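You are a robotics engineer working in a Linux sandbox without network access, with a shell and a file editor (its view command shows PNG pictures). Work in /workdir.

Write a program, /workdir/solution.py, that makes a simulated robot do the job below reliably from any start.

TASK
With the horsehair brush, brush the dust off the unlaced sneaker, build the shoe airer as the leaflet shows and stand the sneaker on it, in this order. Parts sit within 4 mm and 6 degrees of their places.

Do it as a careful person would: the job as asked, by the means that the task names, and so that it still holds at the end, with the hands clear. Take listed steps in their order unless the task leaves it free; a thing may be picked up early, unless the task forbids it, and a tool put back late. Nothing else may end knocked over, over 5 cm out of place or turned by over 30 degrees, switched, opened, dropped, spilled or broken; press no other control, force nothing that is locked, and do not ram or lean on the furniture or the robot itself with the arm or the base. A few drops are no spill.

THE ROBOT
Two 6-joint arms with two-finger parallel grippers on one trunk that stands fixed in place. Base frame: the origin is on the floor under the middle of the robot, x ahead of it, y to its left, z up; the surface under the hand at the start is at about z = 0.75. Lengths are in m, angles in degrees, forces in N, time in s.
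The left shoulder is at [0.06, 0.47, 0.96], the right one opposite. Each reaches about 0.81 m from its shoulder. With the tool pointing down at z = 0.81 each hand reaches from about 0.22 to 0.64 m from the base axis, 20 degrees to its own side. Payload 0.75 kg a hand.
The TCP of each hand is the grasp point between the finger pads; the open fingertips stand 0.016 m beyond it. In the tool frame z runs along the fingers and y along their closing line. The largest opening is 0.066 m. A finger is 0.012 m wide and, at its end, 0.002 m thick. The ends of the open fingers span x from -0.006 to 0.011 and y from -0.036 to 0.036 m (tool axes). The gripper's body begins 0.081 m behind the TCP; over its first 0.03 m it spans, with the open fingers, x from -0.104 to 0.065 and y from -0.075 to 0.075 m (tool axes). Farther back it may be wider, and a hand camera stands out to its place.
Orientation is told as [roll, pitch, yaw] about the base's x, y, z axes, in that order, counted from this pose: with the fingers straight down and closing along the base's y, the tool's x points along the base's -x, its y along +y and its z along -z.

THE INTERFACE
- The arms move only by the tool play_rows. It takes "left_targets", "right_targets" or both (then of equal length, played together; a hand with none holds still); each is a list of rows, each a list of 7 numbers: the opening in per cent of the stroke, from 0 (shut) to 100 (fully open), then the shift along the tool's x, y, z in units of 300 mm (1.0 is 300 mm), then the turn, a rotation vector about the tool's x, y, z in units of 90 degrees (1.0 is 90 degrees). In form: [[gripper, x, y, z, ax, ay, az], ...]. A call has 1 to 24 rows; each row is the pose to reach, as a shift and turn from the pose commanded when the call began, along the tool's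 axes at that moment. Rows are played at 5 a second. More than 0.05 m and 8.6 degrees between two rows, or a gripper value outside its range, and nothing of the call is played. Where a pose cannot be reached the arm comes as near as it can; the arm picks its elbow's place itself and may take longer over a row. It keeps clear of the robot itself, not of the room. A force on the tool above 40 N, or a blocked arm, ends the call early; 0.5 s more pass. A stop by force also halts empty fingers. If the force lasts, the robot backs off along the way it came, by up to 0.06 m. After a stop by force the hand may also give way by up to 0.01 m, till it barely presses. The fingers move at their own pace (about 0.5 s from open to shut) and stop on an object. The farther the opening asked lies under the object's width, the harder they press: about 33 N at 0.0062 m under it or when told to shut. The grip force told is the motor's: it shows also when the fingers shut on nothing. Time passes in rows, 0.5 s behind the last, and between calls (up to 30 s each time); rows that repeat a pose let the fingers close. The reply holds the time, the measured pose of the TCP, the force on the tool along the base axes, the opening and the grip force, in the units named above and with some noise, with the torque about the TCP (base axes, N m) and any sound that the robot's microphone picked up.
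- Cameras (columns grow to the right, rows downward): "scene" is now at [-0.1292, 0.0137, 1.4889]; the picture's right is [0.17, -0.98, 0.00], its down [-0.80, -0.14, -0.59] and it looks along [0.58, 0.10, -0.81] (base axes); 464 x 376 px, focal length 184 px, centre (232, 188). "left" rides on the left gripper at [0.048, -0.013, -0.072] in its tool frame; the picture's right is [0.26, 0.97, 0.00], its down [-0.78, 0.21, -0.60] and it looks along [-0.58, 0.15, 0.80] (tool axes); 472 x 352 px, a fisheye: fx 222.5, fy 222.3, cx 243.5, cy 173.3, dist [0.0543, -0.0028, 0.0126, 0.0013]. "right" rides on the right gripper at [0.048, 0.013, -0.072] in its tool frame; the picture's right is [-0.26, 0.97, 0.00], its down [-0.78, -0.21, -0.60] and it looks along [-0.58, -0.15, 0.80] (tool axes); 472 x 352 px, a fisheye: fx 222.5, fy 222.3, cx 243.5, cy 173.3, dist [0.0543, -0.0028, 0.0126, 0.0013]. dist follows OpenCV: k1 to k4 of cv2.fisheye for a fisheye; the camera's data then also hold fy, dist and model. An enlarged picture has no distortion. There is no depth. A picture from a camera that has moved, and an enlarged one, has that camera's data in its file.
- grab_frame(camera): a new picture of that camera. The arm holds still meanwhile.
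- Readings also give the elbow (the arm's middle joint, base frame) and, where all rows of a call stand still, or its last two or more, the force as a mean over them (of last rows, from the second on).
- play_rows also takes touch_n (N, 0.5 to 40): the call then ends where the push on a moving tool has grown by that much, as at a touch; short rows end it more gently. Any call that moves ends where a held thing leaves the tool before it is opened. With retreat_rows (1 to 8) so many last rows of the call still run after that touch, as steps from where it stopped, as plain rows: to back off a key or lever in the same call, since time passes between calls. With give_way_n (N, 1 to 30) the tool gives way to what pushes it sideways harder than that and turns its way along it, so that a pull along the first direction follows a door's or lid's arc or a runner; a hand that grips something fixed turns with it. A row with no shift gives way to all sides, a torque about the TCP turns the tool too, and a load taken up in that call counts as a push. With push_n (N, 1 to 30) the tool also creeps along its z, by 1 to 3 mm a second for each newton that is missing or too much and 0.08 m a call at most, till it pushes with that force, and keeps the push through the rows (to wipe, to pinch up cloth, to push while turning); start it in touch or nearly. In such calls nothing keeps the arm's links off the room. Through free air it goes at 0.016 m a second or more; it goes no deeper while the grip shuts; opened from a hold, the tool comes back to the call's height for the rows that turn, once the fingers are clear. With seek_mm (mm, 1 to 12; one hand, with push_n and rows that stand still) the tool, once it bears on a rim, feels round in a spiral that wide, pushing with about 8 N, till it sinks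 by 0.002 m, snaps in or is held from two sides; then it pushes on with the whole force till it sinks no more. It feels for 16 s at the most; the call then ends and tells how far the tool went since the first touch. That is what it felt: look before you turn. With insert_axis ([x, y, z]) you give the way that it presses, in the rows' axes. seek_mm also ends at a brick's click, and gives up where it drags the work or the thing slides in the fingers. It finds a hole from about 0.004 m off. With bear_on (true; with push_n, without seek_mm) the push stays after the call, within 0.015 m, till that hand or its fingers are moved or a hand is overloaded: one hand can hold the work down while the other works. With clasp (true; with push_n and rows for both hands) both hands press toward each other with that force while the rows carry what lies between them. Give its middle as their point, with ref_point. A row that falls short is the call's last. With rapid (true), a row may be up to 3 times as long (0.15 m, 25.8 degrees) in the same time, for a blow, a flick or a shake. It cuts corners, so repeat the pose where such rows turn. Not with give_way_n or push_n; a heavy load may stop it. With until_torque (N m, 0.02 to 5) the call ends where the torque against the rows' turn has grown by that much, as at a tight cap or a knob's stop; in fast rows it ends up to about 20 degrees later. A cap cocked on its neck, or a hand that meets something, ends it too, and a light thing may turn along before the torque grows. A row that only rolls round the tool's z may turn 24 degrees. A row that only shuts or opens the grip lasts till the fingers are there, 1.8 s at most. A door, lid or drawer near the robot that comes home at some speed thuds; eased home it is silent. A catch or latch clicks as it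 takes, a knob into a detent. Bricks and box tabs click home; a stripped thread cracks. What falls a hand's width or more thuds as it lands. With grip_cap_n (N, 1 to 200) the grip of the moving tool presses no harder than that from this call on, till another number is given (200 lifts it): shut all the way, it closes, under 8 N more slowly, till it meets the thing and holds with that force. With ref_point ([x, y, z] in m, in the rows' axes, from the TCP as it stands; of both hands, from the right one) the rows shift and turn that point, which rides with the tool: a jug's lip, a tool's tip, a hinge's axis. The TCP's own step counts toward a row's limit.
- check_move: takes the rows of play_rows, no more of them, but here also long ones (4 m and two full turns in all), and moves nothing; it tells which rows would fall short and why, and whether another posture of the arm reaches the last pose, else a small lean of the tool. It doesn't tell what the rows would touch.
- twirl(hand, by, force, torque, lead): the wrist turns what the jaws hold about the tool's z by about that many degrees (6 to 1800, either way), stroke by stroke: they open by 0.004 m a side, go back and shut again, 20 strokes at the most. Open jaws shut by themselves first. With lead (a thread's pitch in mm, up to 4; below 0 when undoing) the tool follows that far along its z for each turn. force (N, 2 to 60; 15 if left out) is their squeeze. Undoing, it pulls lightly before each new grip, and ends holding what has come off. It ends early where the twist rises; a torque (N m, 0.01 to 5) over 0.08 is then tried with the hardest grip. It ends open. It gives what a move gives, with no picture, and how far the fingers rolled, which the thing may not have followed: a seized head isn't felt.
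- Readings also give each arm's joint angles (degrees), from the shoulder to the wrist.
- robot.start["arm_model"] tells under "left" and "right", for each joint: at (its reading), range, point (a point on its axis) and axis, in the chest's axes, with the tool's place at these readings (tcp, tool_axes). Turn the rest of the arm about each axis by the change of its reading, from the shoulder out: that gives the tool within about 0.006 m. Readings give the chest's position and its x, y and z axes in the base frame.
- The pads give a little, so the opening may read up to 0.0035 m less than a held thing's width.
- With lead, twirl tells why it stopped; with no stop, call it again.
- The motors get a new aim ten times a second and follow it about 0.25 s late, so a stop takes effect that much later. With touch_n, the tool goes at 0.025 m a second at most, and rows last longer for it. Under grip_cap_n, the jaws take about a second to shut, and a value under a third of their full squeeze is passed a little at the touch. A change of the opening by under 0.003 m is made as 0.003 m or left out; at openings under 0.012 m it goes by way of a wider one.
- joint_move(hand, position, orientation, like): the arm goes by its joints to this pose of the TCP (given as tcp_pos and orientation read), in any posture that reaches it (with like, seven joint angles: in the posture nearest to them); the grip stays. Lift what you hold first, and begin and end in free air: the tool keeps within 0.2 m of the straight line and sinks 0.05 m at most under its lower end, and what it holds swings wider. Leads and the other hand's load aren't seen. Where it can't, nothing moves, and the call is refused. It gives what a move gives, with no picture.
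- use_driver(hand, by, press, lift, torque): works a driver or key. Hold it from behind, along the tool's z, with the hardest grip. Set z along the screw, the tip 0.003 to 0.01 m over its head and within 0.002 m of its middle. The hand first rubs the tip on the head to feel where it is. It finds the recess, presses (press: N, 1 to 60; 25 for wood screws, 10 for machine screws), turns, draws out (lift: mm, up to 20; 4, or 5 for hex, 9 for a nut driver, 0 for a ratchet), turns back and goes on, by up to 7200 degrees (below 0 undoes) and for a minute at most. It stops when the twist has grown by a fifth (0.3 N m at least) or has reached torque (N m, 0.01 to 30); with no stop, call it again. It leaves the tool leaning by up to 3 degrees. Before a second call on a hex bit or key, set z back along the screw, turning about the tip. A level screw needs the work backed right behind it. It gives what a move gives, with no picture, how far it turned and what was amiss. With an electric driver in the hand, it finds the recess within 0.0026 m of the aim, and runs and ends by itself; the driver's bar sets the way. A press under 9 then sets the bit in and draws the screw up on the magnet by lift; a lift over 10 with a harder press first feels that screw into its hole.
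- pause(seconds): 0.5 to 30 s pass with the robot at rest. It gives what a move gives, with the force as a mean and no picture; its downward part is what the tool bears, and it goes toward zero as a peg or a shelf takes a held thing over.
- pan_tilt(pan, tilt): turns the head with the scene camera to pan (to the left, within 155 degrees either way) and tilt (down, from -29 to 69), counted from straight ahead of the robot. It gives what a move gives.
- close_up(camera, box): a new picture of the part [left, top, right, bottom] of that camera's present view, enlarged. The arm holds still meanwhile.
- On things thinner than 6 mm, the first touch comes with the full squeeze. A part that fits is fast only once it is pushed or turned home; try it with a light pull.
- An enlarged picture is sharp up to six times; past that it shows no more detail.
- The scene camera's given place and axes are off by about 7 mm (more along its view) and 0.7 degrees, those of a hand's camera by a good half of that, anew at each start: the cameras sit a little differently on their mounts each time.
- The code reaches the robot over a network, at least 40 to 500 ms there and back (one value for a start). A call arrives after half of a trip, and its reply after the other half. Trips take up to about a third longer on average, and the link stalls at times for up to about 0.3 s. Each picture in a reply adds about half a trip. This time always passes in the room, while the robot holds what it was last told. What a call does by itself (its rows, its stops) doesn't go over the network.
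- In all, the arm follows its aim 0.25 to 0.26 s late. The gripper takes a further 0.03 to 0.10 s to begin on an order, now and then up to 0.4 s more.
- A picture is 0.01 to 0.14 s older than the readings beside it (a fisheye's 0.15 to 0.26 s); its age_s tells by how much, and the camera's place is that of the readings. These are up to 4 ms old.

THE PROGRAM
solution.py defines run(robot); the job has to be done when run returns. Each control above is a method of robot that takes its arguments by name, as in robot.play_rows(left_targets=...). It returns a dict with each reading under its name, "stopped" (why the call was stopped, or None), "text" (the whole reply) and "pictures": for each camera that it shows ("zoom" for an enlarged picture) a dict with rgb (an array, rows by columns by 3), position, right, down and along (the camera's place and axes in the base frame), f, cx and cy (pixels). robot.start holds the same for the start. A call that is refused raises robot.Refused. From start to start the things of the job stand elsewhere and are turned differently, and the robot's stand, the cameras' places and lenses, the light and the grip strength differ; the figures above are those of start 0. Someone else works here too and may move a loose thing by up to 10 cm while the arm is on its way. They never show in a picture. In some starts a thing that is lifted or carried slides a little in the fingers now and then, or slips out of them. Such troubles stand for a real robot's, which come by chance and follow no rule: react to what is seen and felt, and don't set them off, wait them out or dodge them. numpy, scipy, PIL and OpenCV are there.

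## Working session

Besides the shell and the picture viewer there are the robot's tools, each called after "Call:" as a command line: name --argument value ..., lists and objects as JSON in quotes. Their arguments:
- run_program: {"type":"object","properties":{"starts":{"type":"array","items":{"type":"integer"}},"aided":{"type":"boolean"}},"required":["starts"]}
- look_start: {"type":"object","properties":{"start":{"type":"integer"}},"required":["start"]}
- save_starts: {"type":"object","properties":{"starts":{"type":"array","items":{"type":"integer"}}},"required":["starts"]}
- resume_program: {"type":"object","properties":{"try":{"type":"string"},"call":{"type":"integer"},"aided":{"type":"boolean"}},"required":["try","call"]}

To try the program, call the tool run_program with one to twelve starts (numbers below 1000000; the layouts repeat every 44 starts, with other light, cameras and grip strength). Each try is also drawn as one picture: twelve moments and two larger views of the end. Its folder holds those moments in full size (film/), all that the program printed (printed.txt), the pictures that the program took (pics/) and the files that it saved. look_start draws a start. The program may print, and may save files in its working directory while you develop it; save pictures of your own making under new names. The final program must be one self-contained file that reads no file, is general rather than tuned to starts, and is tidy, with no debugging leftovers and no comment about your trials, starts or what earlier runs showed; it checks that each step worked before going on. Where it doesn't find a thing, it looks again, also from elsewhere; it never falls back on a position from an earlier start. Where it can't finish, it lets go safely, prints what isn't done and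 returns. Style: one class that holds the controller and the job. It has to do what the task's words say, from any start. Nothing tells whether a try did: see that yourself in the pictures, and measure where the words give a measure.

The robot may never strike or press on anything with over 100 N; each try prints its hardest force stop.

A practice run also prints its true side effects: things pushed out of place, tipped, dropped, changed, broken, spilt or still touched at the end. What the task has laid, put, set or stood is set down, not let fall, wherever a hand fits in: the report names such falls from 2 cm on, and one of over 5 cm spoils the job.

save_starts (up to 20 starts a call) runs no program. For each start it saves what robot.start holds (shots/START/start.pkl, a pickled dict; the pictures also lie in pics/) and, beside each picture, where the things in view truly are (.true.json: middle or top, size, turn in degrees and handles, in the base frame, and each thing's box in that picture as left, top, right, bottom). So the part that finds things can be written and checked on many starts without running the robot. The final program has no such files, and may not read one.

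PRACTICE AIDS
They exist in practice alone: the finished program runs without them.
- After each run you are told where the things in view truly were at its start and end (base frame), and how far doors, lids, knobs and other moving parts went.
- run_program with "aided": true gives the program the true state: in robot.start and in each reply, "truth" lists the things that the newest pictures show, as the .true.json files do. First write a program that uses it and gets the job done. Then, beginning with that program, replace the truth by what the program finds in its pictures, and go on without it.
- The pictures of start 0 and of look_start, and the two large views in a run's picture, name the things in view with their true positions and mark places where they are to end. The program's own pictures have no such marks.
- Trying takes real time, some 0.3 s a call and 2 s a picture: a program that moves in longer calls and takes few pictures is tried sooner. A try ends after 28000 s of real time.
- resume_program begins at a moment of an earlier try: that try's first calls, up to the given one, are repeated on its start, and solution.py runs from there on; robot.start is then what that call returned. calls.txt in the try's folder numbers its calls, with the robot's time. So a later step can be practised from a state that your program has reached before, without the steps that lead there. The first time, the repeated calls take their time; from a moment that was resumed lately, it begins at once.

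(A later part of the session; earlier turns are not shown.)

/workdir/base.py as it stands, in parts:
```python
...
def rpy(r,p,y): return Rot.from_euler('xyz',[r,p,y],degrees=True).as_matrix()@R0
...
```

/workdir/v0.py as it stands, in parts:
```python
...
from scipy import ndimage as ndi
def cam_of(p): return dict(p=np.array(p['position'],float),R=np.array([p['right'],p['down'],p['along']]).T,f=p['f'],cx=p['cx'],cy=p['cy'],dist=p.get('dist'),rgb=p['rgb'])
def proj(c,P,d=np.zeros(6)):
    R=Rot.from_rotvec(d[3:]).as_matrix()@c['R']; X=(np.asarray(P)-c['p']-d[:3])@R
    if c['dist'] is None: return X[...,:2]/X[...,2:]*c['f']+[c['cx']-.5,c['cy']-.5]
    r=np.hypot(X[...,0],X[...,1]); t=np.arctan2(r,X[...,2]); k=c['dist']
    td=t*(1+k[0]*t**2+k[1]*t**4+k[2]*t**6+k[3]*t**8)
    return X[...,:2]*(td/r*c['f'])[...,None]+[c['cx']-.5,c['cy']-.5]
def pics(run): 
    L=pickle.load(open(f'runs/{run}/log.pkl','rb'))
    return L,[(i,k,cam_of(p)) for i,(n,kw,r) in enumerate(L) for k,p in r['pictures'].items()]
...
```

View /workdir/tmp/a.png

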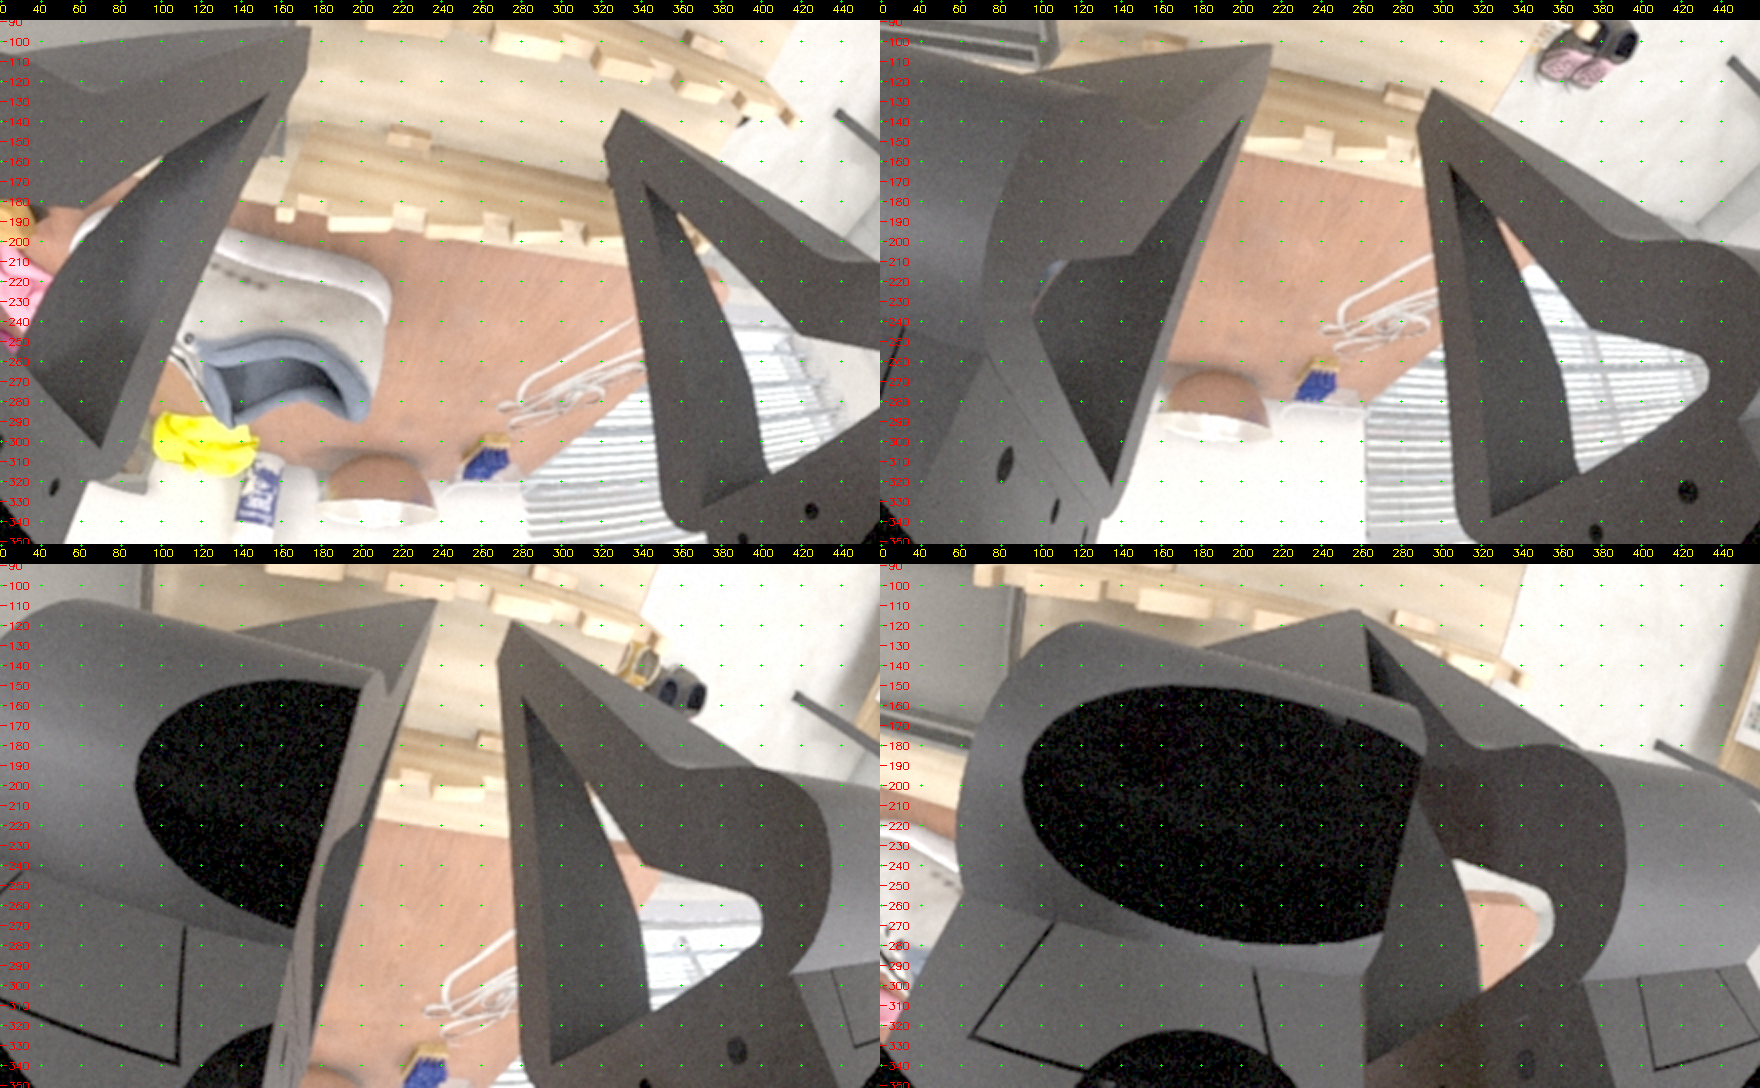

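```bash
cd /workdir; python3 - <<'E'
from v0 import *
from base import rpy
np.set_printoptions(precision=2,suppress=True)
L,P=pics('007_start11')
i,k,c=P[10]; r=L[i-1][2]; R=rpy(*r['left_orientation']); p=np.array(r['left_tcp_pos'])
c=dict(c); c['p']=R.T@(c['p']-p); c['R']=R.T@c['R']; print(c['p']*1000,c['R'],c['cx'],c['cy'],c['f'],c['dist'])
W=[.066,.033,.015,0]
for n,s,o in [('A',1,[(330,134),(295.5,123),(275,117),(259,112)]),('B',1,[(321,152),(288,143),(268,138)]),('C',1,[(351,335),(307,335)]),('D',1,[None,(397,200),(355,191),(319,181)]),('E',1,[(440,210),(422,200),(398,192),(372,184)]),
  ('A-',-1,[(174,92.5),(215.5,101),(238,107),(256,112)]),('B-',-1,[(173,112),(213,120),(236,125)]),('E-',-1,[None,(95,116),(138,123),(182,133)]),('bulge in',1,[None,None,(435,235),(393,228)]),('bulge out-',-1,[None,None,(55,107),(112,119)]),('hole',1,[(425,335),(423,325),(388,333)]),('tri far',1,[(371,333),(326,338),(295,339)]),('tri far out',1,[(405,316),(370,316),(344,312),(320,308)])]:
    def res(x): return np.concatenate([proj(c,x+[0,s*w/2,0])-u for w,u in zip(W,o) if u])
    q=least_squares(res,[0,0,0]); print(n,q.x*1000,np.abs(q.fun).max())
E
```

```text
[ 48.12 -13.42 -70.96] [[ 0.26 -0.77 -0.58]
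 [ 0.97  0.21  0.15]
 [-0.   -0.6   0.8 ]] 243.5 173.3 222.5 [ 0.05 -0.    0.01  0.  ]
A [18.08  0.94 13.22] 0.9133790505691195
B [ 8.69  0.63 12.05] 0.17998438761208035
C [-15.88   6.8  -56.54] 1.908988906386412
D [ 31.95   2.08 -46.81] 2.7720936906129623
E [ 26.09  24.75 -35.16] 6.116450511568871
A- [18.74 -0.06 12.08] 0.5291563853928096
B- [11.63  0.87 10.2 ] 0.48555511807990115
E- [ 29.78 -19.22 -37.9 ] 1.4760993055878089
bulge in [ 37.41   3.98 -59.85] 0.931562609246896
bulge out- [ 37.48 -24.26 -51.68] 0.8686534103484433
hole [-30.37  70.48 -57.09] 13.5452977651168
tri far [ -7.38   7.45 -59.09] 0.6256002332925164
tri far out [ -2.8   20.72 -54.13] 8.177917179419524
```

```bash
cd /workdir; mkdir -p src; cat > src/a_head.py <<'E'
"""Brush the dust off the unlaced sneaker, build the shoe airer, stand the sneaker on it.

The arms' readings are some millimetres and degrees off, so every grasp and every placing is
measured: shape models of the things are fitted to the edges in the scene camera's and the hand
cameras' pictures. The joints have friction, so the hands are brought to a pose by a servo on the
joint readings. Lengths are in metres, poses are 4 x 4 matrices.
"""
import itertools
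import math
from types import SimpleNamespace as Record

import cv2
import numpy as np
from scipy import ndimage
from scipy.spatial.transform import Rotation

MM = 0.001
DEG = math.pi / 180


# ---------------------------------------------------------------- poses and frames

def turn(vector):
    """Rotation matrix of a rotation vector."""
    return cv2.Rodrigues(np.asarray(vector, float))[0]


def turn_of(matrix):
    """Rotation vector of a rotation matrix or a pose."""
    return Rotation.from_matrix(matrix[:3, :3]).as_rotvec()


def pose(place=(0, 0, 0), axes=None):
    result = np.eye(4)
    result[:3, 3] = place
    if axes is not None:
        result[:3, :3] = axes
    return result


def shift(x=0.0, y=0.0, z=0.0):
    return pose((x, y, z))


def spin(x=0.0, y=0.0, z=0.0):
    """A turn about x, then y, then z, in degrees."""
    return pose(axes=turn((0, 0, z * DEG)) @ turn((0, y * DEG, 0)) @ turn((x * DEG, 0, 0)))


def inverse(a):
    return pose(-a[:3, :3].T @ a[:3, 3], a[:3, :3].T)


def apply(a, points):
    return np.asarray(points, float) @ a[:3, :3].T + a[:3, 3]


def gap(a, b):
    """Shift and turn, along the common axes, that lead from pose a to pose b."""
    return np.r_[b[:3, 3] - a[:3, 3], turn_of(b[:3, :3] @ a[:3, :3].T)]


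def moved(a, step):
    return pose(a[:3, 3] + step[:3], turn(step[3:]) @ a[:3, :3])


def yaw_of(a):
    return math.atan2(a[1, 0], a[0, 0]) / DEG


def norm(vectors):
    return np.linalg.norm(vectors, axis=-1)


def unit(vectors):
    return vectors / (norm(vectors)[..., None] + 1e-12)


def frame(at=None, parent=None, shape=None, **more):
    """A node in the tree of frames: a thing, a tool or a camera."""
    return Record(at=np.eye(4) if at is None else at, parent=parent, shape=shape, **more)


def world(node):
    return node.at if node.parent is None else world(node.parent) @ node.at


def hangs_on(node, other):
    return node is not None and (node is other or hangs_on(node.parent, other))


def attach(node, parent):
    """Hang a frame on another parent and leave it where it is."""
    at = world(node)
    node.parent, node.at = parent, at if parent is None else inverse(world(parent)) @ at


def spread(shifts, turns):
    """Doubt about a pose along its own axes, from millimetres and degrees."""
    return np.diag(np.r_[np.broadcast_to(shifts, 3) * MM, np.broadcast_to(turns, 3) * DEG])


E
cat > src/b_shapes.py <<'E'
# ---------------------------------------------------------------- shapes

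BEECH, PINE, BLACK, WALNUT = (225, 178, 120), (180, 152, 108), (62, 62, 62), (90, 54, 40)


def block(x, y, z):
    """The 8 corners of a box, from its ranges in millimetres."""
    return np.array(list(itertools.product(x, y, z)), float) * MM


def wedge(low, high):
    """The 8 corners of a block between two level rectangles, each (x range, y range, z) in mm."""
    return np.array([(end[0][i], end[1][j], end[2]) for i in (0, 1) for j in (0, 1)
                     for end in (low, high)], float) * MM


def reach_into(planes, points):
    """How far points lie outside the nearest block (negative: inside)."""
    return (np.einsum('mfk,nk->nmf', planes[..., :3], points) - planes[..., 3]).max(2).min(1)


def make_shape(blocks, colour=None, pitch=3 * MM):
    """A union of convex blocks: their faces and, if it has a colour, points along its edges."""
    corners = np.array(blocks)
    cube = corners.reshape(-1, 2, 2, 2, 3)
    planes = []
    for axis, end in itertools.product((1, 2, 3), (0, 1)):
        face = cube.take(end, axis)
        normal = unit(np.cross(face[:, 1, 1] - face[:, 0, 0], face[:, 1, 0] - face[:, 0, 1]))
        middle = face.mean((1, 2))
        normal *= np.sign(((middle - corners.mean(1)) * normal).sum(1))[:, None]
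        planes.append(np.c_[normal, (normal * middle).sum(1)])
    shape = Record(corners=corners.reshape(-1, 3), planes=np.stack(planes, 1), colour=colour,
                   points=np.zeros((0, 3)), tangents=np.zeros((0, 3)), pitch=pitch)
    if colour is None:
        return shape
    points, tangents = [], []
    for axis in (1, 2, 3):
        for a, b in zip(cube.take(0, axis).reshape(-1, 3), cube.take(1, axis).reshape(-1, 3)):
            count = round(norm(b - a) / pitch)
            points += [a + (b - a) * (k + 0.5) / count for k in range(count)]
            tangents += [unit(b - a)] * count
    points, tangents = np.array(points), np.array(tangents)
    across = unit(np.cross(tangents, (0.31, 0.52, 0.83)))
    filled = sum(reach_into(shape.planes, points + 0.1 * MM * (
        math.cos(a) * across + math.sin(a) * np.cross(tangents, across))) < 0
        for a in np.arange(12) * math.pi / 6)
    keep = np.flatnonzero(filled % 6)
    keep = keep[np.sort(np.unique(np.round(points[keep] / MM, 1), axis=0, return_index=True)[1])]
    shape.points, shape.tangents = points[keep], tangents[keep]
    return shape


E
cat > src/d_fit.py <<'E'
# ---------------------------------------------------------------- pictures and model fitting

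def make_view(picture, camera):
    """A picture with its lens, the frame of its camera and its colour gradients."""
    rgb = np.asarray(picture['rgb'], np.float32)
    soft = cv2.GaussianBlur(rgb, (0, 0), 0.7)
    return Record(camera=camera, rgb=rgb, f=picture['f'], dist=picture.get('dist'),
                  focal=np.array([picture['f'], picture.get('fy', picture['f'])]),
                  centre=np.array([picture['cx'], picture['cy']]) - 0.5,
                  slopes=[cv2.Sobel(soft, -1, k, 1 - k, ksize=3, scale=1 / 8) for k in (1, 0)],
                  level=cv2.GaussianBlur(rgb.mean(2), (0, 0), 2) + 25)


def camera_pose(picture):
    left, _, right = np.linalg.svd(np.array([picture[k] for k in ('right', 'down', 'along')]).T)
    return pose(picture['position'], left @ right)


def project(view, points):
    """Pixels of points in the base frame, and whether the picture covers them."""
    local = apply(inverse(world(view.camera)), points)
    radius = norm(local[..., :2]) + 1e-12
    angle = np.arctan2(radius, local[..., 2])
    if view.dist is None:
        out = np.tan(np.minimum(angle, 1.3))
    else:
        out = angle * np.polyval([*view.dist[::-1], 1], np.minimum(angle, 1.3) ** 2)
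    pixels = local[..., :2] * (out / radius)[..., None] * view.focal + view.centre
    size = np.array(view.rgb.shape[1::-1])
    return pixels, (angle < 1.08) & ((pixels > 2) & (pixels < size - 3)).all(-1)


def sample(image, pixels):
    return cv2.remap(image, pixels.astype(np.float32), None, cv2.INTER_LINEAR,
                     borderMode=cv2.BORDER_REPLICATE)


def cast(origin, rays, things):
    """Distance, index of the thing and face normal where each ray first meets a thing."""
    depth, index = np.full(len(rays), np.inf), np.full(len(rays), -1)
    normals = np.zeros((len(rays), 3))
    for k, thing in enumerate(things):
        at, planes, corners = world(thing), thing.shape.planes, thing.shape.corners
        start, ways = apply(inverse(at), origin), rays @ at[:3, :3]
        ends = (np.stack([corners.min(0), corners.max(0)]) - start)[:, None] / (ways + 1e-12)
        near = np.flatnonzero(ends.min(0).max(1) < np.minimum(ends.max(0).min(1), depth))
        rate = (ways[near] @ planes[..., :3].reshape(-1, 3).T).reshape(len(near), len(planes), 6)
        rate[rate == 0] = 1e-12
        length = (planes[..., 3] - planes[..., :3] @ start) / rate
        entry = np.where(rate < 0, length, -np.inf)
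        first = entry.max(2)
        leave = np.where(rate > 0, length, np.inf).min(2)
        first[(first > leave) | (leave < 0)] = np.inf
        rows, best = np.arange(len(near)), first.argmin(1)
        face = planes[best, entry[rows, best].argmax(1), :3]
        hit = first[rows, best] < depth[near]
        depth[near[hit]], index[near[hit]] = first[rows, best][hit], k
        normals[near[hit]] = face[hit] @ at[:3, :3].T
    return depth, index, normals


def visible_edges(view, things, wanted):
    """The edge points of the wanted things that a view shows, with the contrast to expect."""
    eye = world(view.camera)[:3, 3]
    found = []
    for k, thing in enumerate(things):
        if any(thing is other for other in wanted):
            at, shape = world(thing), thing.shape
            points, tangents = apply(at, shape.points), shape.tangents @ at[:3, :3].T
            spacing = shape.pitch * view.f * norm(np.cross(unit(points - eye), tangents))
            share = np.minimum(1, spacing / norm(points - eye) / 5)
            keep = project(view, points)[1] & (np.arange(len(points)) * 0.618034 % 1 < share)
            found.append(np.c_[points, tangents, np.full(len(points), k)][keep])
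    points, tangents, owner = np.split(np.vstack(found), [3, 6], axis=1)
    owner = owner[:, 0].astype(int)
    distance = norm(points - eye)
    aside = unit(np.cross(points - eye, tangents)) * (distance / view.f)[:, None]
    depth, index, normals = (a.reshape(2, len(points), *a.shape[1:]) for a in cast(
        eye, unit(np.vstack([points - 1.3 * aside, points + 1.3 * aside]) - eye), things))
    colours = np.array([t.shape.colour or (np.nan,) * 3 for t in things] + [(np.nan,) * 3])
    tone = colours[index] * (0.72 + 0.28 * normals[..., 2:])
    flat = (index[0] == index[1]) & ((normals[0] * normals[1]).sum(1) > 0.9)
    keep = (depth.min(0) > distance * (1 - 6 / view.f) - MM) & (index == owner).any(0) & ~flat
    contrast = np.nan_to_num((tone[1] - tone[0]) / (tone.mean((0, 2))[:, None] + 25))
    return Record(points=points[keep], tangents=tangents[keep], aside=aside[keep],
                  owner=owner[keep], contrast=contrast[keep])


def edge_peaks(view, pixels, normals, contrast, span):
    """Offsets and strengths of the four best colour steps across each model edge."""
    offsets = np.arange(-span, span + 1.0)
    line = pixels[:, None] + offsets[:, None] * normals[:, None]
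    along = normals[:, None, ::-1] * (1, -1)
    slope = sum(sample(image, line + k * along) * normals[:, axis, None, None]
                for axis, image in enumerate(view.slopes) for k in (-1.5, 0, 1.5)) / 3
    signed = (norm(contrast) > 0.2)[:, None]
    answer = np.where(signed, (slope * unit(contrast)[:, None]).sum(2), norm(slope))
    before, here, after = answer[:, :-2], answer[:, 1:-1], answer[:, 2:]
    strength = np.maximum(here, 0) / sample(view.level, line)[:, 1:-1]
    strength *= (here >= before) & (here > after)
    place = offsets[1:-1] + (after - before) / (2 * np.maximum(2 * here - before - after, 1e-6))
    best = np.argsort(-strength * np.exp(-(offsets[1:-1] / span) ** 2), axis=1)[:, :4]
    strength = np.take_along_axis(strength, best, 1)
    expected = np.where(signed, 0.03 + 0.04 * norm(contrast)[:, None], 0.06)
    return (np.take_along_axis(place, best, 1).clip(-span, span),
            strength ** 2 / (strength ** 2 + expected ** 2), signed[:, 0])


def linearise(views, things, wanted, free, doubt):
    """Edge offsets in all views, and how they change with the free frames' parameters."""
    parts = []
    for view in views:
        edges = visible_edges(view, things, wanted)
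        if not len(edges.points):
            continue
        pixels = project(view, edges.points)[0]
        rate = np.stack([project(view, edges.points + 1e-5 * axis)[0] - pixels
                         for axis in np.eye(3)], 2) / 1e-5
        normals = unit(np.einsum('nik,nk->ni', rate, edges.tangents))[:, ::-1] * (1, -1)
        pull = np.einsum('ni,nik->nk', normals, rate)
        sign = np.sign((pull * edges.aside).sum(1))[:, None]
        normals, pull = normals * sign, pull * sign
        columns = []
        for node, scale in free:
            at = world(node)
            moves = np.array([hangs_on(thing, node) for thing in things], float)[edges.owner]
            moves -= hangs_on(view.camera, node)
            lever = np.cross(edges.points - at[:3, 3], pull)
            columns.append(np.c_[pull @ at[:3, :3], lever @ at[:3, :3]] @ scale * moves[:, None])
        slope = np.hstack(columns)
        span = int(np.clip(2.5 * doubt * np.percentile(norm(slope), 90), 5, 60))
        parts.append((slope, *edge_peaks(view, pixels, normals, edges.contrast, span), edges.owner))
    return [np.concatenate(column) for column in zip(*parts)]


def fit(views, things, wanted, free, tries=1):
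    """Move the free frames, each given as (frame, spread), till the models meet the pictures.

    Several guesses are drawn from the spreads and annealed side by side. The result tells for
    each wanted thing how many of its clear edges were found, and what doubt is left.
    """
    homes = [node.at for node, _ in free]
    cuts = np.cumsum([scale.shape[1] for _, scale in free])
    state, identity = np.zeros(cuts[-1]), np.eye(cuts[-1])
    result = Record(found=[0.0] * len(wanted), count=[0] * len(wanted), state=state, score=0.0,
                    doubt=[scale @ scale.T for _, scale in free])
    for doubt, count in ((1.0, tries), (0.1, 1), (0.0, 1)):
        measured = linearise(views, things, wanted, free, doubt)
        if not measured:
            return result
        slope, places, strengths, signed, owner = measured
        weight = np.where(signed, 0.3, 0.15)
        steps = np.random.default_rng(0).normal(size=(count, len(state)))
        steps[0] = 0
        widest = np.clip(doubt * np.median(norm(slope)) * (0.3 if count > 1 else 0.7), 1.2, 8)
        for width in np.geomspace(widest, 0.8, 10 if doubt else 5):
            errors = places - (steps @ slope.T)[..., None]
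            belief = strengths * np.exp(-0.5 * (errors / width) ** 2)
            total = belief.sum(2) + 0.1
            normal = (slope.T * (weight * (1 - 0.1 / total))[:, None]) @ slope / width ** 2
            force = (weight * (belief * errors).sum(2) / total) @ slope / width ** 2
            steps += np.linalg.solve(normal + identity, (force - state - steps)[..., None])[..., 0]
        scores = np.log(total / 0.1) @ weight - 0.5 * norm(state + steps) ** 2
        best = scores.argmax()
        state += steps[best]
        for (node, scale), home, part in zip(free, homes, np.split(state, cuts[:-1])):
            node.at = home @ moved(np.eye(4), scale @ part)
    met = (strengths * (np.abs(errors[best]) < 1.3)).max(1) > 0.3
    for k, thing in enumerate(wanted):
        own = signed & np.array([other is thing for other in things])[owner]
        result.found[k], result.count[k] = met[own].sum() / max(own.sum(), 1), int(own.sum())
    left = np.linalg.inv(normal[best] + identity)
    result.doubt = [scale @ left[end - scale.shape[1]:end, end - scale.shape[1]:end] @ scale.T
                    for (_, scale), end in zip(free, cuts)]
    result.score = scores[best]
    return result


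E
cat > dev.py <<'E'
import glob,pickle,sys,time
for _f in sorted(glob.glob('/workdir/src/[a-f]_*.py')): exec(compile(open(_f).read(),_f,'exec'))
np.set_printoptions(precision=2,suppress=True,linewidth=220)
def log(run): return pickle.load(open(f'/workdir/runs/{run}/log.pkl','rb'))
def allpics(L): return [(i,k,p) for i,(n,kw,r) in enumerate(L) for k,p in r['pictures'].items()]
def truth(r):
    T={}
    for x in r.get('truth') or []: T.setdefault(x['name'],[]).append(x)
    return T
def mmdeg(g): return np.r_[g[:3]/MM,g[3:]/DEG]
def draw(view,things,wanted=None,s=2,gamma=.7,box=None):
    im=(255*(view.rgb[:,:,::-1]/255.)**gamma).astype(np.uint8); im=cv2.resize(im,None,fx=s,fy=s,interpolation=cv2.INTER_CUBIC)
    e=visible_edges(view,things,wanted or things); px=project(view,e.points)[0]
    for p,c in zip(px,e.contrast):
        x,y=np.round((p+.5)*s-.5).astype(int); im[y:y+2,x:x+2]=(0,0,255) if norm(c)>.2 else (255,255,0)
    return im if box is None else im[int(box[1]*s):int(box[3]*s),int(box[0]*s):int(box[2]*s)]
def tile(ims,cols,out='/workdir/tmp/a.png'):
    h=max(i.shape[0] for i in ims); w=max(i.shape[1] for i in ims); rows=(len(ims)+cols-1)//cols
    M=np.zeros((rows*h,cols*w,3),np.uint8)
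    for k,i in enumerate(ims):
        r,c=divmod(k,cols); M[r*h:r*h+i.shape[0],c*w:c*w+i.shape[1]]=i
    cv2.imwrite(out,M)
E
cat > geo1.py <<'E'
from dev import *
from scipy.optimize import least_squares
def foot_blocks(g):
    B=[block((-75,75),(-135,135),(0,g['plate']))]
    w,l,o,ol,ch,cz=g['w'],g['l'],g['o'],g['ol'],g['ch'],18-g['cz']
    for c in (-g['c'],g['c']):
        for s in (-1,1):
            B+=[block((c+s*w,c+s*o),(-ol,ol),(g['plate'],cz)),wedge(((c+s*w,c+s*o),(-ol,ol),cz),((c+s*(w+ch),c+s*o),(-ol,ol),18))]
            B+=[block((c-o,c+o),(s*l,s*ol),(g['plate'],cz)),wedge(((c-o,c+o),(s*l,s*ol),cz),((c-o,c+o),(s*(l+ch),s*ol),18))]
    for s in (-1,1): B.append(block((-g['rx'],g['rx']),(s*g['r0'],s*g['r1']),(g['plate'],g['rz'])))
    return B
def side_blocks(g):
    ys=[g['y0']-k*g['p'] for k in range(6)]; top=lambda y:76-(y+125)*g['sl']
    B=[]; cuts=[125]+[y+s*g['nw'] for y in ys for s in (1,-1)]+[-125]
    for k in range(13):
        a,b=cuts[k+1],cuts[k]; c=block((-4,4),(a,b),(0,1))
        c[1::2,2]=(top(c[1::2,1]/MM) if k%2==0 else top((a+b)/2)-g['nd'])*MM
        B.append(c)
    return B
def cleats(g): return [block((sx*.0+x+s*g['c0'],x+s*g['c1']),(275+y-g['cl'],275+y+g['cl']),(0,12)) for sx in (0,) for x in (-50,50) for y in (-g['cy'],g['cy']) for s in (-1,1)]
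G=dict(plate=4,c=56,w=4.7,l=125.7,o=9,ol=130,ch=1.7,cz=2,rx=49,r0=130,r1=133,rz=11,y0=110,p=44,sl=.175,nw=8.2,nd=8,c0=6,c1=14,cl=12,cy=70)
def scene(f,g):
    F=frame(shift(f[0],f[1],.756))
    return [frame(None,F,make_shape(foot_blocks(g),BLACK)),frame(None,F,make_shape([block((-117.5,117.5),(-405,405),(-6,0))],PINE,8*MM)),frame(None,F,make_shape(cleats(g),BEECH,2*MM))]+[frame(shift(x,.275,0),F,make_shape(side_blocks(g),BEECH,2*MM)) for x in (-.05,.05)]
if __name__=='__main__':
    L=log('006_start12'); P=allpics(L); f=truth(L[0][2])['airer foot'][0]['centre']
    cam=frame(camera_pose(P[5][2])); V=[make_view(P[j][2],cam) for j in (5,6)]
    S=scene(f,G); t=time.time(); r=fit(V,S,S,[(cam,spread(8,.7))],64); print(time.time()-t,r.found,r.count,r.state)
    tile([draw(V[0],S,s=3,box=(0,70,464,310)),draw(V[1],S,s=3,box=(0,60,464,330))],1)
E
python3 geo1.py
```

```text
0.4393289089202881 [np.float64(0.7064220183486238), np.float64(0.0), np.float64(0.7053571428571429), np.float64(0.5132743362831859), np.float64(0.2981651376146789)] [1090, 32, 112, 226, 218] [ 1.59 -0.21 -0.48 -0.57 -0.77  0.82]
```

View /workdir/tmp/a.png

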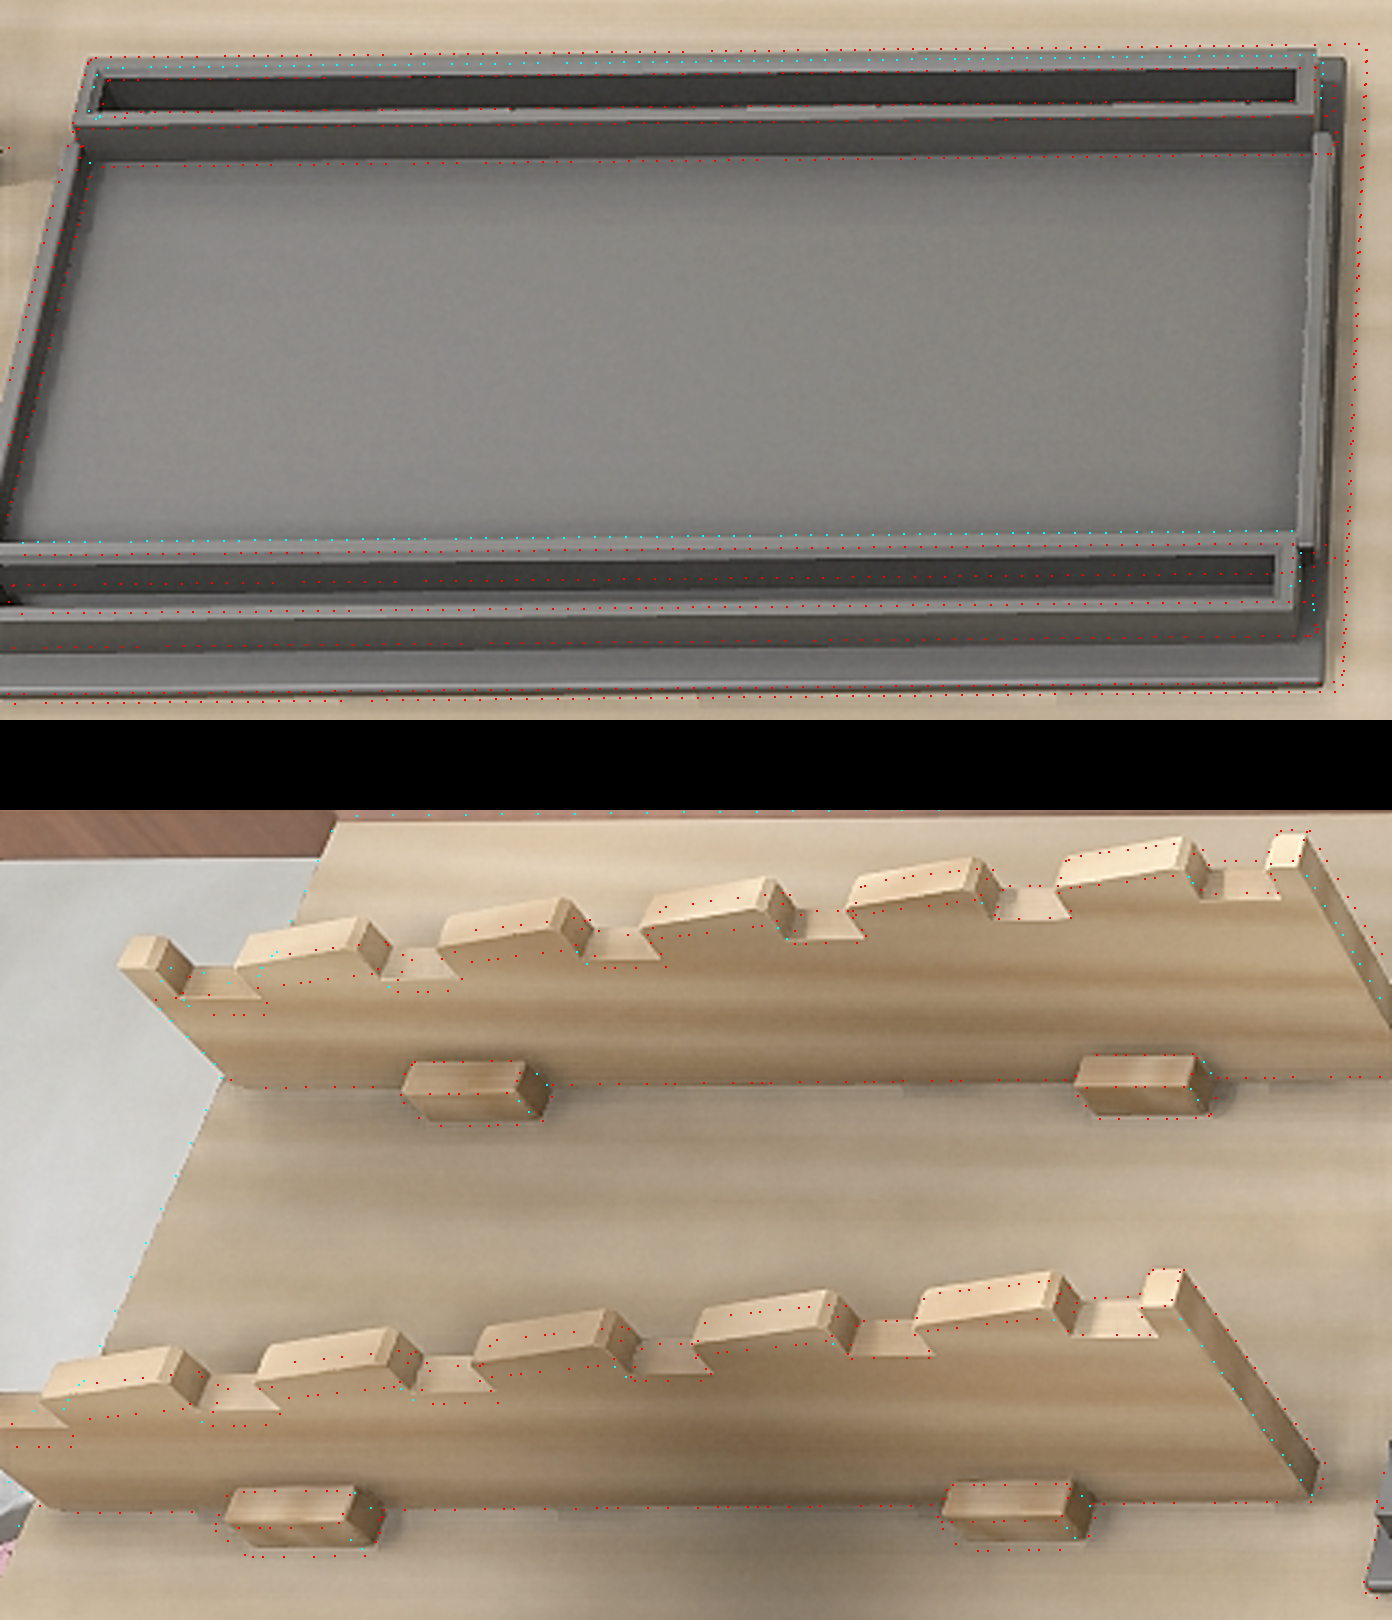

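```bash
cd /workdir; cat > geo2.py <<'E'
from dev import *
import geo1
from geo1 import side_blocks,cleats
def foot_blocks(g):
    B=geo1.foot_blocks(g); B[0]=block((-g['fx'],g['fx']),(-g['fy'],g['fy']),(0,g['plate'])); return B
def side_blocks(g):
    ys=[g['y0']-k*g['p'] for k in range(6)]; top=lambda y:g['H']-(y+125)*g['sl']
    B=[]; cuts=[g['sy']]+[y+s*g['nw'] for y in ys for s in (1,-1)]+[-g['sy']]
    for k in range(13):
        a,b=cuts[k+1],cuts[k]; c=block((-g['st'],g['st']),(a,b),(0,1))
        c[1::2,2]=(top(c[1::2,1]/MM) if k%2==0 else top((a+b)/2)-g['nd'])*MM
        B.append(c)
    return B
def finger(s): return [wedge(((1,13),(0,2*s),16),((-22,28),(0,24*s),-45)),block((-30,37),(0,27*s),(-82,-41))]
G=dict(geo1.G,c=58,sl=.145,fx=75,fy=133,H=76,sy=125,st=4,plate=3,bx=117.5,by=405,c0=5,c1=12,o=8.5,cl=11,rx=49)
builders=[(foot_blocks,BLACK,3),(lambda g:[block((-g['bx'],g['bx']),(-g['by'],g['by']),(-6,0))],PINE,8),(cleats,BEECH,2),(side_blocks,BEECH,2),(lambda g:[block((-72,72),(-7.5,7.5),(0,15))],BEECH,3)]
def edges_of(B):
    c=np.array(B).reshape(-1,2,2,2,3); return np.vstack([c.take(0,a).reshape(-1,3) for a in (1,2,3)]),np.vstack([c.take(1,a).reshape(-1,3) for a in (1,2,3)])
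sets=[]
def things(f,ok=True):
    F=frame(shift(f[0],f[1],.756))
    return [frame(None,F,kind=k) for k in range(3)]+[frame(shift(x,.275,0),F,kind=3) for x in (-.05,.05)]+[frame(shift(0,-.17-.043*k,0),F,kind=4) for k in range(5) if ok]
for run,ok in (('006_start12',1),('006_start8',1),('006_start17',1),('006_start4',0),('006_start0',0)):
    L=log(run); P=allpics(L); f=truth(L[0][2])['airer foot'][0]['centre']; cam=frame(camera_pose(P[5][2]))
    sets.append(Record(cam=cam,V=[make_view(P[j][2],cam) for j in (5,6,7)],S=things(f,ok),occ=[],sp=spread(8,.7),name=run))
for run,idx in (('007_start11',[[3],[4,5],[6,7],[8,9]]+[[j] for j in range(18,42,2)]),('005_start2',[[10],[11],[12,13]])):
  L=log(run); P=allpics(L); f=truth(L[0][2])['airer foot'][0]['centre']
  for js in idx:
    i,k,p=P[js[0]]; cam=frame(camera_pose(p)); r=L[i-1][2]; tool=frame(pose(r['left_tcp_pos'],(spin(*r['left_orientation'])@spin(y=180))[:3,:3])); attach(tool,cam)
    occ=[frame(shift(.004,s*.031,0),tool,make_shape(finger(s))) for s in (1,-1)]
    S=things(f)
    if run[2]=='7' and js[0]>4: S[3].shape=None; S[3].kind=-3
    sets.append(Record(cam=cam,V=[make_view(P[j][2],cam) for j in js],S=S,occ=occ,sp=spread(10,3),name=run+str(js)))
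keys=list(G)
for it in range(9):
    shapes=[make_shape(b(G),c,p*MM) for b,c,p in builders]; E0=[edges_of(b(G)) for b,_,_ in builders]
    dE=[[edges_of(b(dict(G,**{k:G[k]+1e-3}))) for b,_,_ in builders] for k in keys]
    H=np.diag([1/(.02 if k=='sl' else 3)**2 for k in keys]); rhs=np.zeros(len(keys)); out=[]
    for s in sets:
        for t in s.S: t.shape=shapes[abs(t.kind)]
        W=[t for t in s.S if t.kind>=0]; A=s.S+s.occ
        r=fit(s.V,A,W,[(s.cam,s.sp if it==0 else spread(2,.3))],64 if it==0 else 8); out.append(round(r.found[0],2))
        if r.found[0]<.45 and it>1 or r.found[0]<.3: continue
        J=[];R=[];Wt=[]
        for v in s.V:
            e=visible_edges(v,A,W); px=project(v,e.points)[0]
            rate=np.stack([project(v,e.points+1e-5*a)[0]-px for a in np.eye(3)],2)/1e-5
            n=unit(np.einsum('nik,nk->ni',rate,e.tangents))[:,::-1]*(1,-1); pull=np.einsum('ni,nik->nk',n,rate); sg=np.sign((pull*e.aside).sum(1))[:,None]; n*=sg; pull*=sg
            pl,st,signed=edge_peaks(v,px,n,e.contrast,9); wd=max(.7,3.5-it*.6)
            b=st*np.exp(-.5*(pl/wd)**2); tot=b.sum(1)+.1; R.append((b*pl).sum(1)/(tot-.1+1e-9)); Wt.append((1-.1/tot)*np.where(signed,1,.4))
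            Jg=np.zeros((len(px),len(keys)))
            for o in set(e.owner):
                m=e.owner==o; t=A[o]; q=apply(inverse(world(t)),e.points[m]); a,bb=E0[t.kind]; d=bb-a
                tt=(((q[:,None]-a)*d).sum(2)/((d*d).sum(1)+1e-15)).clip(0,1); j=norm(a+tt[...,None]*d-q[:,None]).argmin(1); tt=tt[np.arange(len(q)),j][:,None]
                for kk in range(len(keys)):
                    a2,b2=dE[kk][t.kind]; Jg[m,kk]=((((a2-a)[j]*(1-tt)+(b2-bb)[j]*tt)/1e-3)*pull[m]).sum(1)
            J.append(np.c_[Jg,pull*.008,np.cross(e.points-world(s.cam)[:3,3],pull)*.012])
        J=np.vstack(J);R=np.concatenate(R);Wt=np.concatenate(Wt); N=(J.T*Wt)@J; g=J.T@(Wt*R); n=len(keys); C=np.linalg.inv(N[n:,n:]+np.eye(6))
        H+=N[:n,:n]-N[:n,n:]@C@N[n:,:n]; rhs+=g[:n]-N[:n,n:]@C@g[n:]
    d=np.linalg.solve(H,rhs)
    for k,x in zip(keys,d): G[k]+=x
    if it in(0,4,7,8): print(out and np.array(out)); print({k:round(float(v),3 if k=='sl' else 2) for k,v in G.items()})
tile([draw(sets[0].V[0],sets[0].S,s=3,box=(230,70,464,310)),draw(sets[0].V[1],sets[0].S,s=3,box=(0,60,234,300)),draw(sets[6].V[1],sets[6].S+sets[6].occ,s=1.5),draw(sets[5].V[0],sets[5].S+sets[5].occ,s=1.5)],2)
E
time python3 geo2.py
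```

```text
[0.92 0.89 0.9  0.96 0.94 0.78 0.73 0.81 0.86 0.84 0.81 0.73 0.85 0.9  0.95 0.82 0.94 0.89 0.77 0.92 0.91 0.85 0.94 0.95]
{'plate': 2.72, 'c': 58.15, 'w': 4.57, 'l': 126.05, 'o': 8.4, 'ol': 130.26, 'ch': 1.46, 'cz': 0.81, 'rx': 49.87, 'r0': 130.11, 'r1': 132.69, 'rz': 12.09, 'y0': 110.18, 'p': 43.88, 'sl': 0.139, 'nw': 8.19, 'nd': 10.96, 'c0': 5.54, 'c1': 12.26, 'cl': 11.64, 'cy': 69.86, 'fx': 74.68, 'fy': 134.27, 'H': 77.69, 'sy': 124.67, 'st': 3.97, 'bx': 117.41, 'by': 405.7}
[0.99 0.98 0.97 0.98 0.96 0.83 0.82 0.87 0.88 0.84 0.89 0.89 0.86 0.94 0.98 0.86 0.95 0.89 0.84 0.92 0.93 0.92 0.92 0.95]
{'plate': 3.87, 'c': 58.03, 'w': 4.46, 'l': 125.87, 'o': 8.52, 'ol': 130.05, 'ch': 0.92, 'cz': 1.24, 'rx': 49.81, 'r0': 129.16, 'r1': 132.05, 'rz': 12.72, 'y0': 109.7, 'p': 43.91, 'sl': 0.138, 'nw': 8.26, 'nd': 11.09, 'c0': 5.3, 'c1': 12.5, 'cl': 11.71, 'cy': 69.96, 'fx': 74.87, 'fy': 135.08, 'H': 77.79, 'sy': 124.68, 'st': 3.99, 'bx': 117.36, 'by': 405.13}
[0.99 0.98 0.96 0.98 0.96 0.84 0.81 0.84 0.83 0.85 0.88 0.92 0.87 0.93 0.94 0.87 0.98 0.89 0.85 0.92 0.93 0.82 0.98 0.92]
{'plate': 4.06, 'c': 58.01, 'w': 4.47, 'l': 125.7, 'o': 8.56, 'ol': 130.03, 'ch': 0.51, 'cz': 1.09, 'rx': 49.4, 'r0': 129.25, 'r1': 132.74, 'rz': 12.35, 'y0': 109.75, 'p': 43.93, 'sl': 0.138, 'nw': 8.26, 'nd': 11.02, 'c0': 5.26, 'c1': 12.51, 'cl': 11.7, 'cy': 69.97, 'fx': 74.86, 'fy': 134.98, 'H': 77.77, 'sy': 124.71, 'st': 4.0, 'bx': 117.44, 'by': 405.09}
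[0.88 0.88 0.86 0.86 0.88 0.83 0.78 0.69 0.71 0.84 0.89 0.94 0.88 0.93 0.94 0.87 0.97 0.91 0.84 0.92 0.93 0.82 0.99 0.83]
{'plate': 4.11, 'c': 57.95, 'w': 4.51, 'l': 125.68, 'o': 8.55, 'ol': 130.08, 'ch': 0.36, 'cz': 0.85, 'rx': 49.46, 'r0': 129.2, 'r1': 132.75, 'rz': 12.41, 'y0': 109.72, 'p': 43.93, 'sl': 0.138, 'nw': 8.24, 'nd': 11.01, 'c0': 5.16, 'c1': 12.44, 'cl': 11.71, 'cy': 69.98, 'fx': 74.77, 'fy': 134.98, 'H': 77.87, 'sy': 124.71, 'st': 3.95, 'bx': 117.43, 'by': 405.09}
real	0m52.645s
user	1m33.235s
sys	0m0.938s
```

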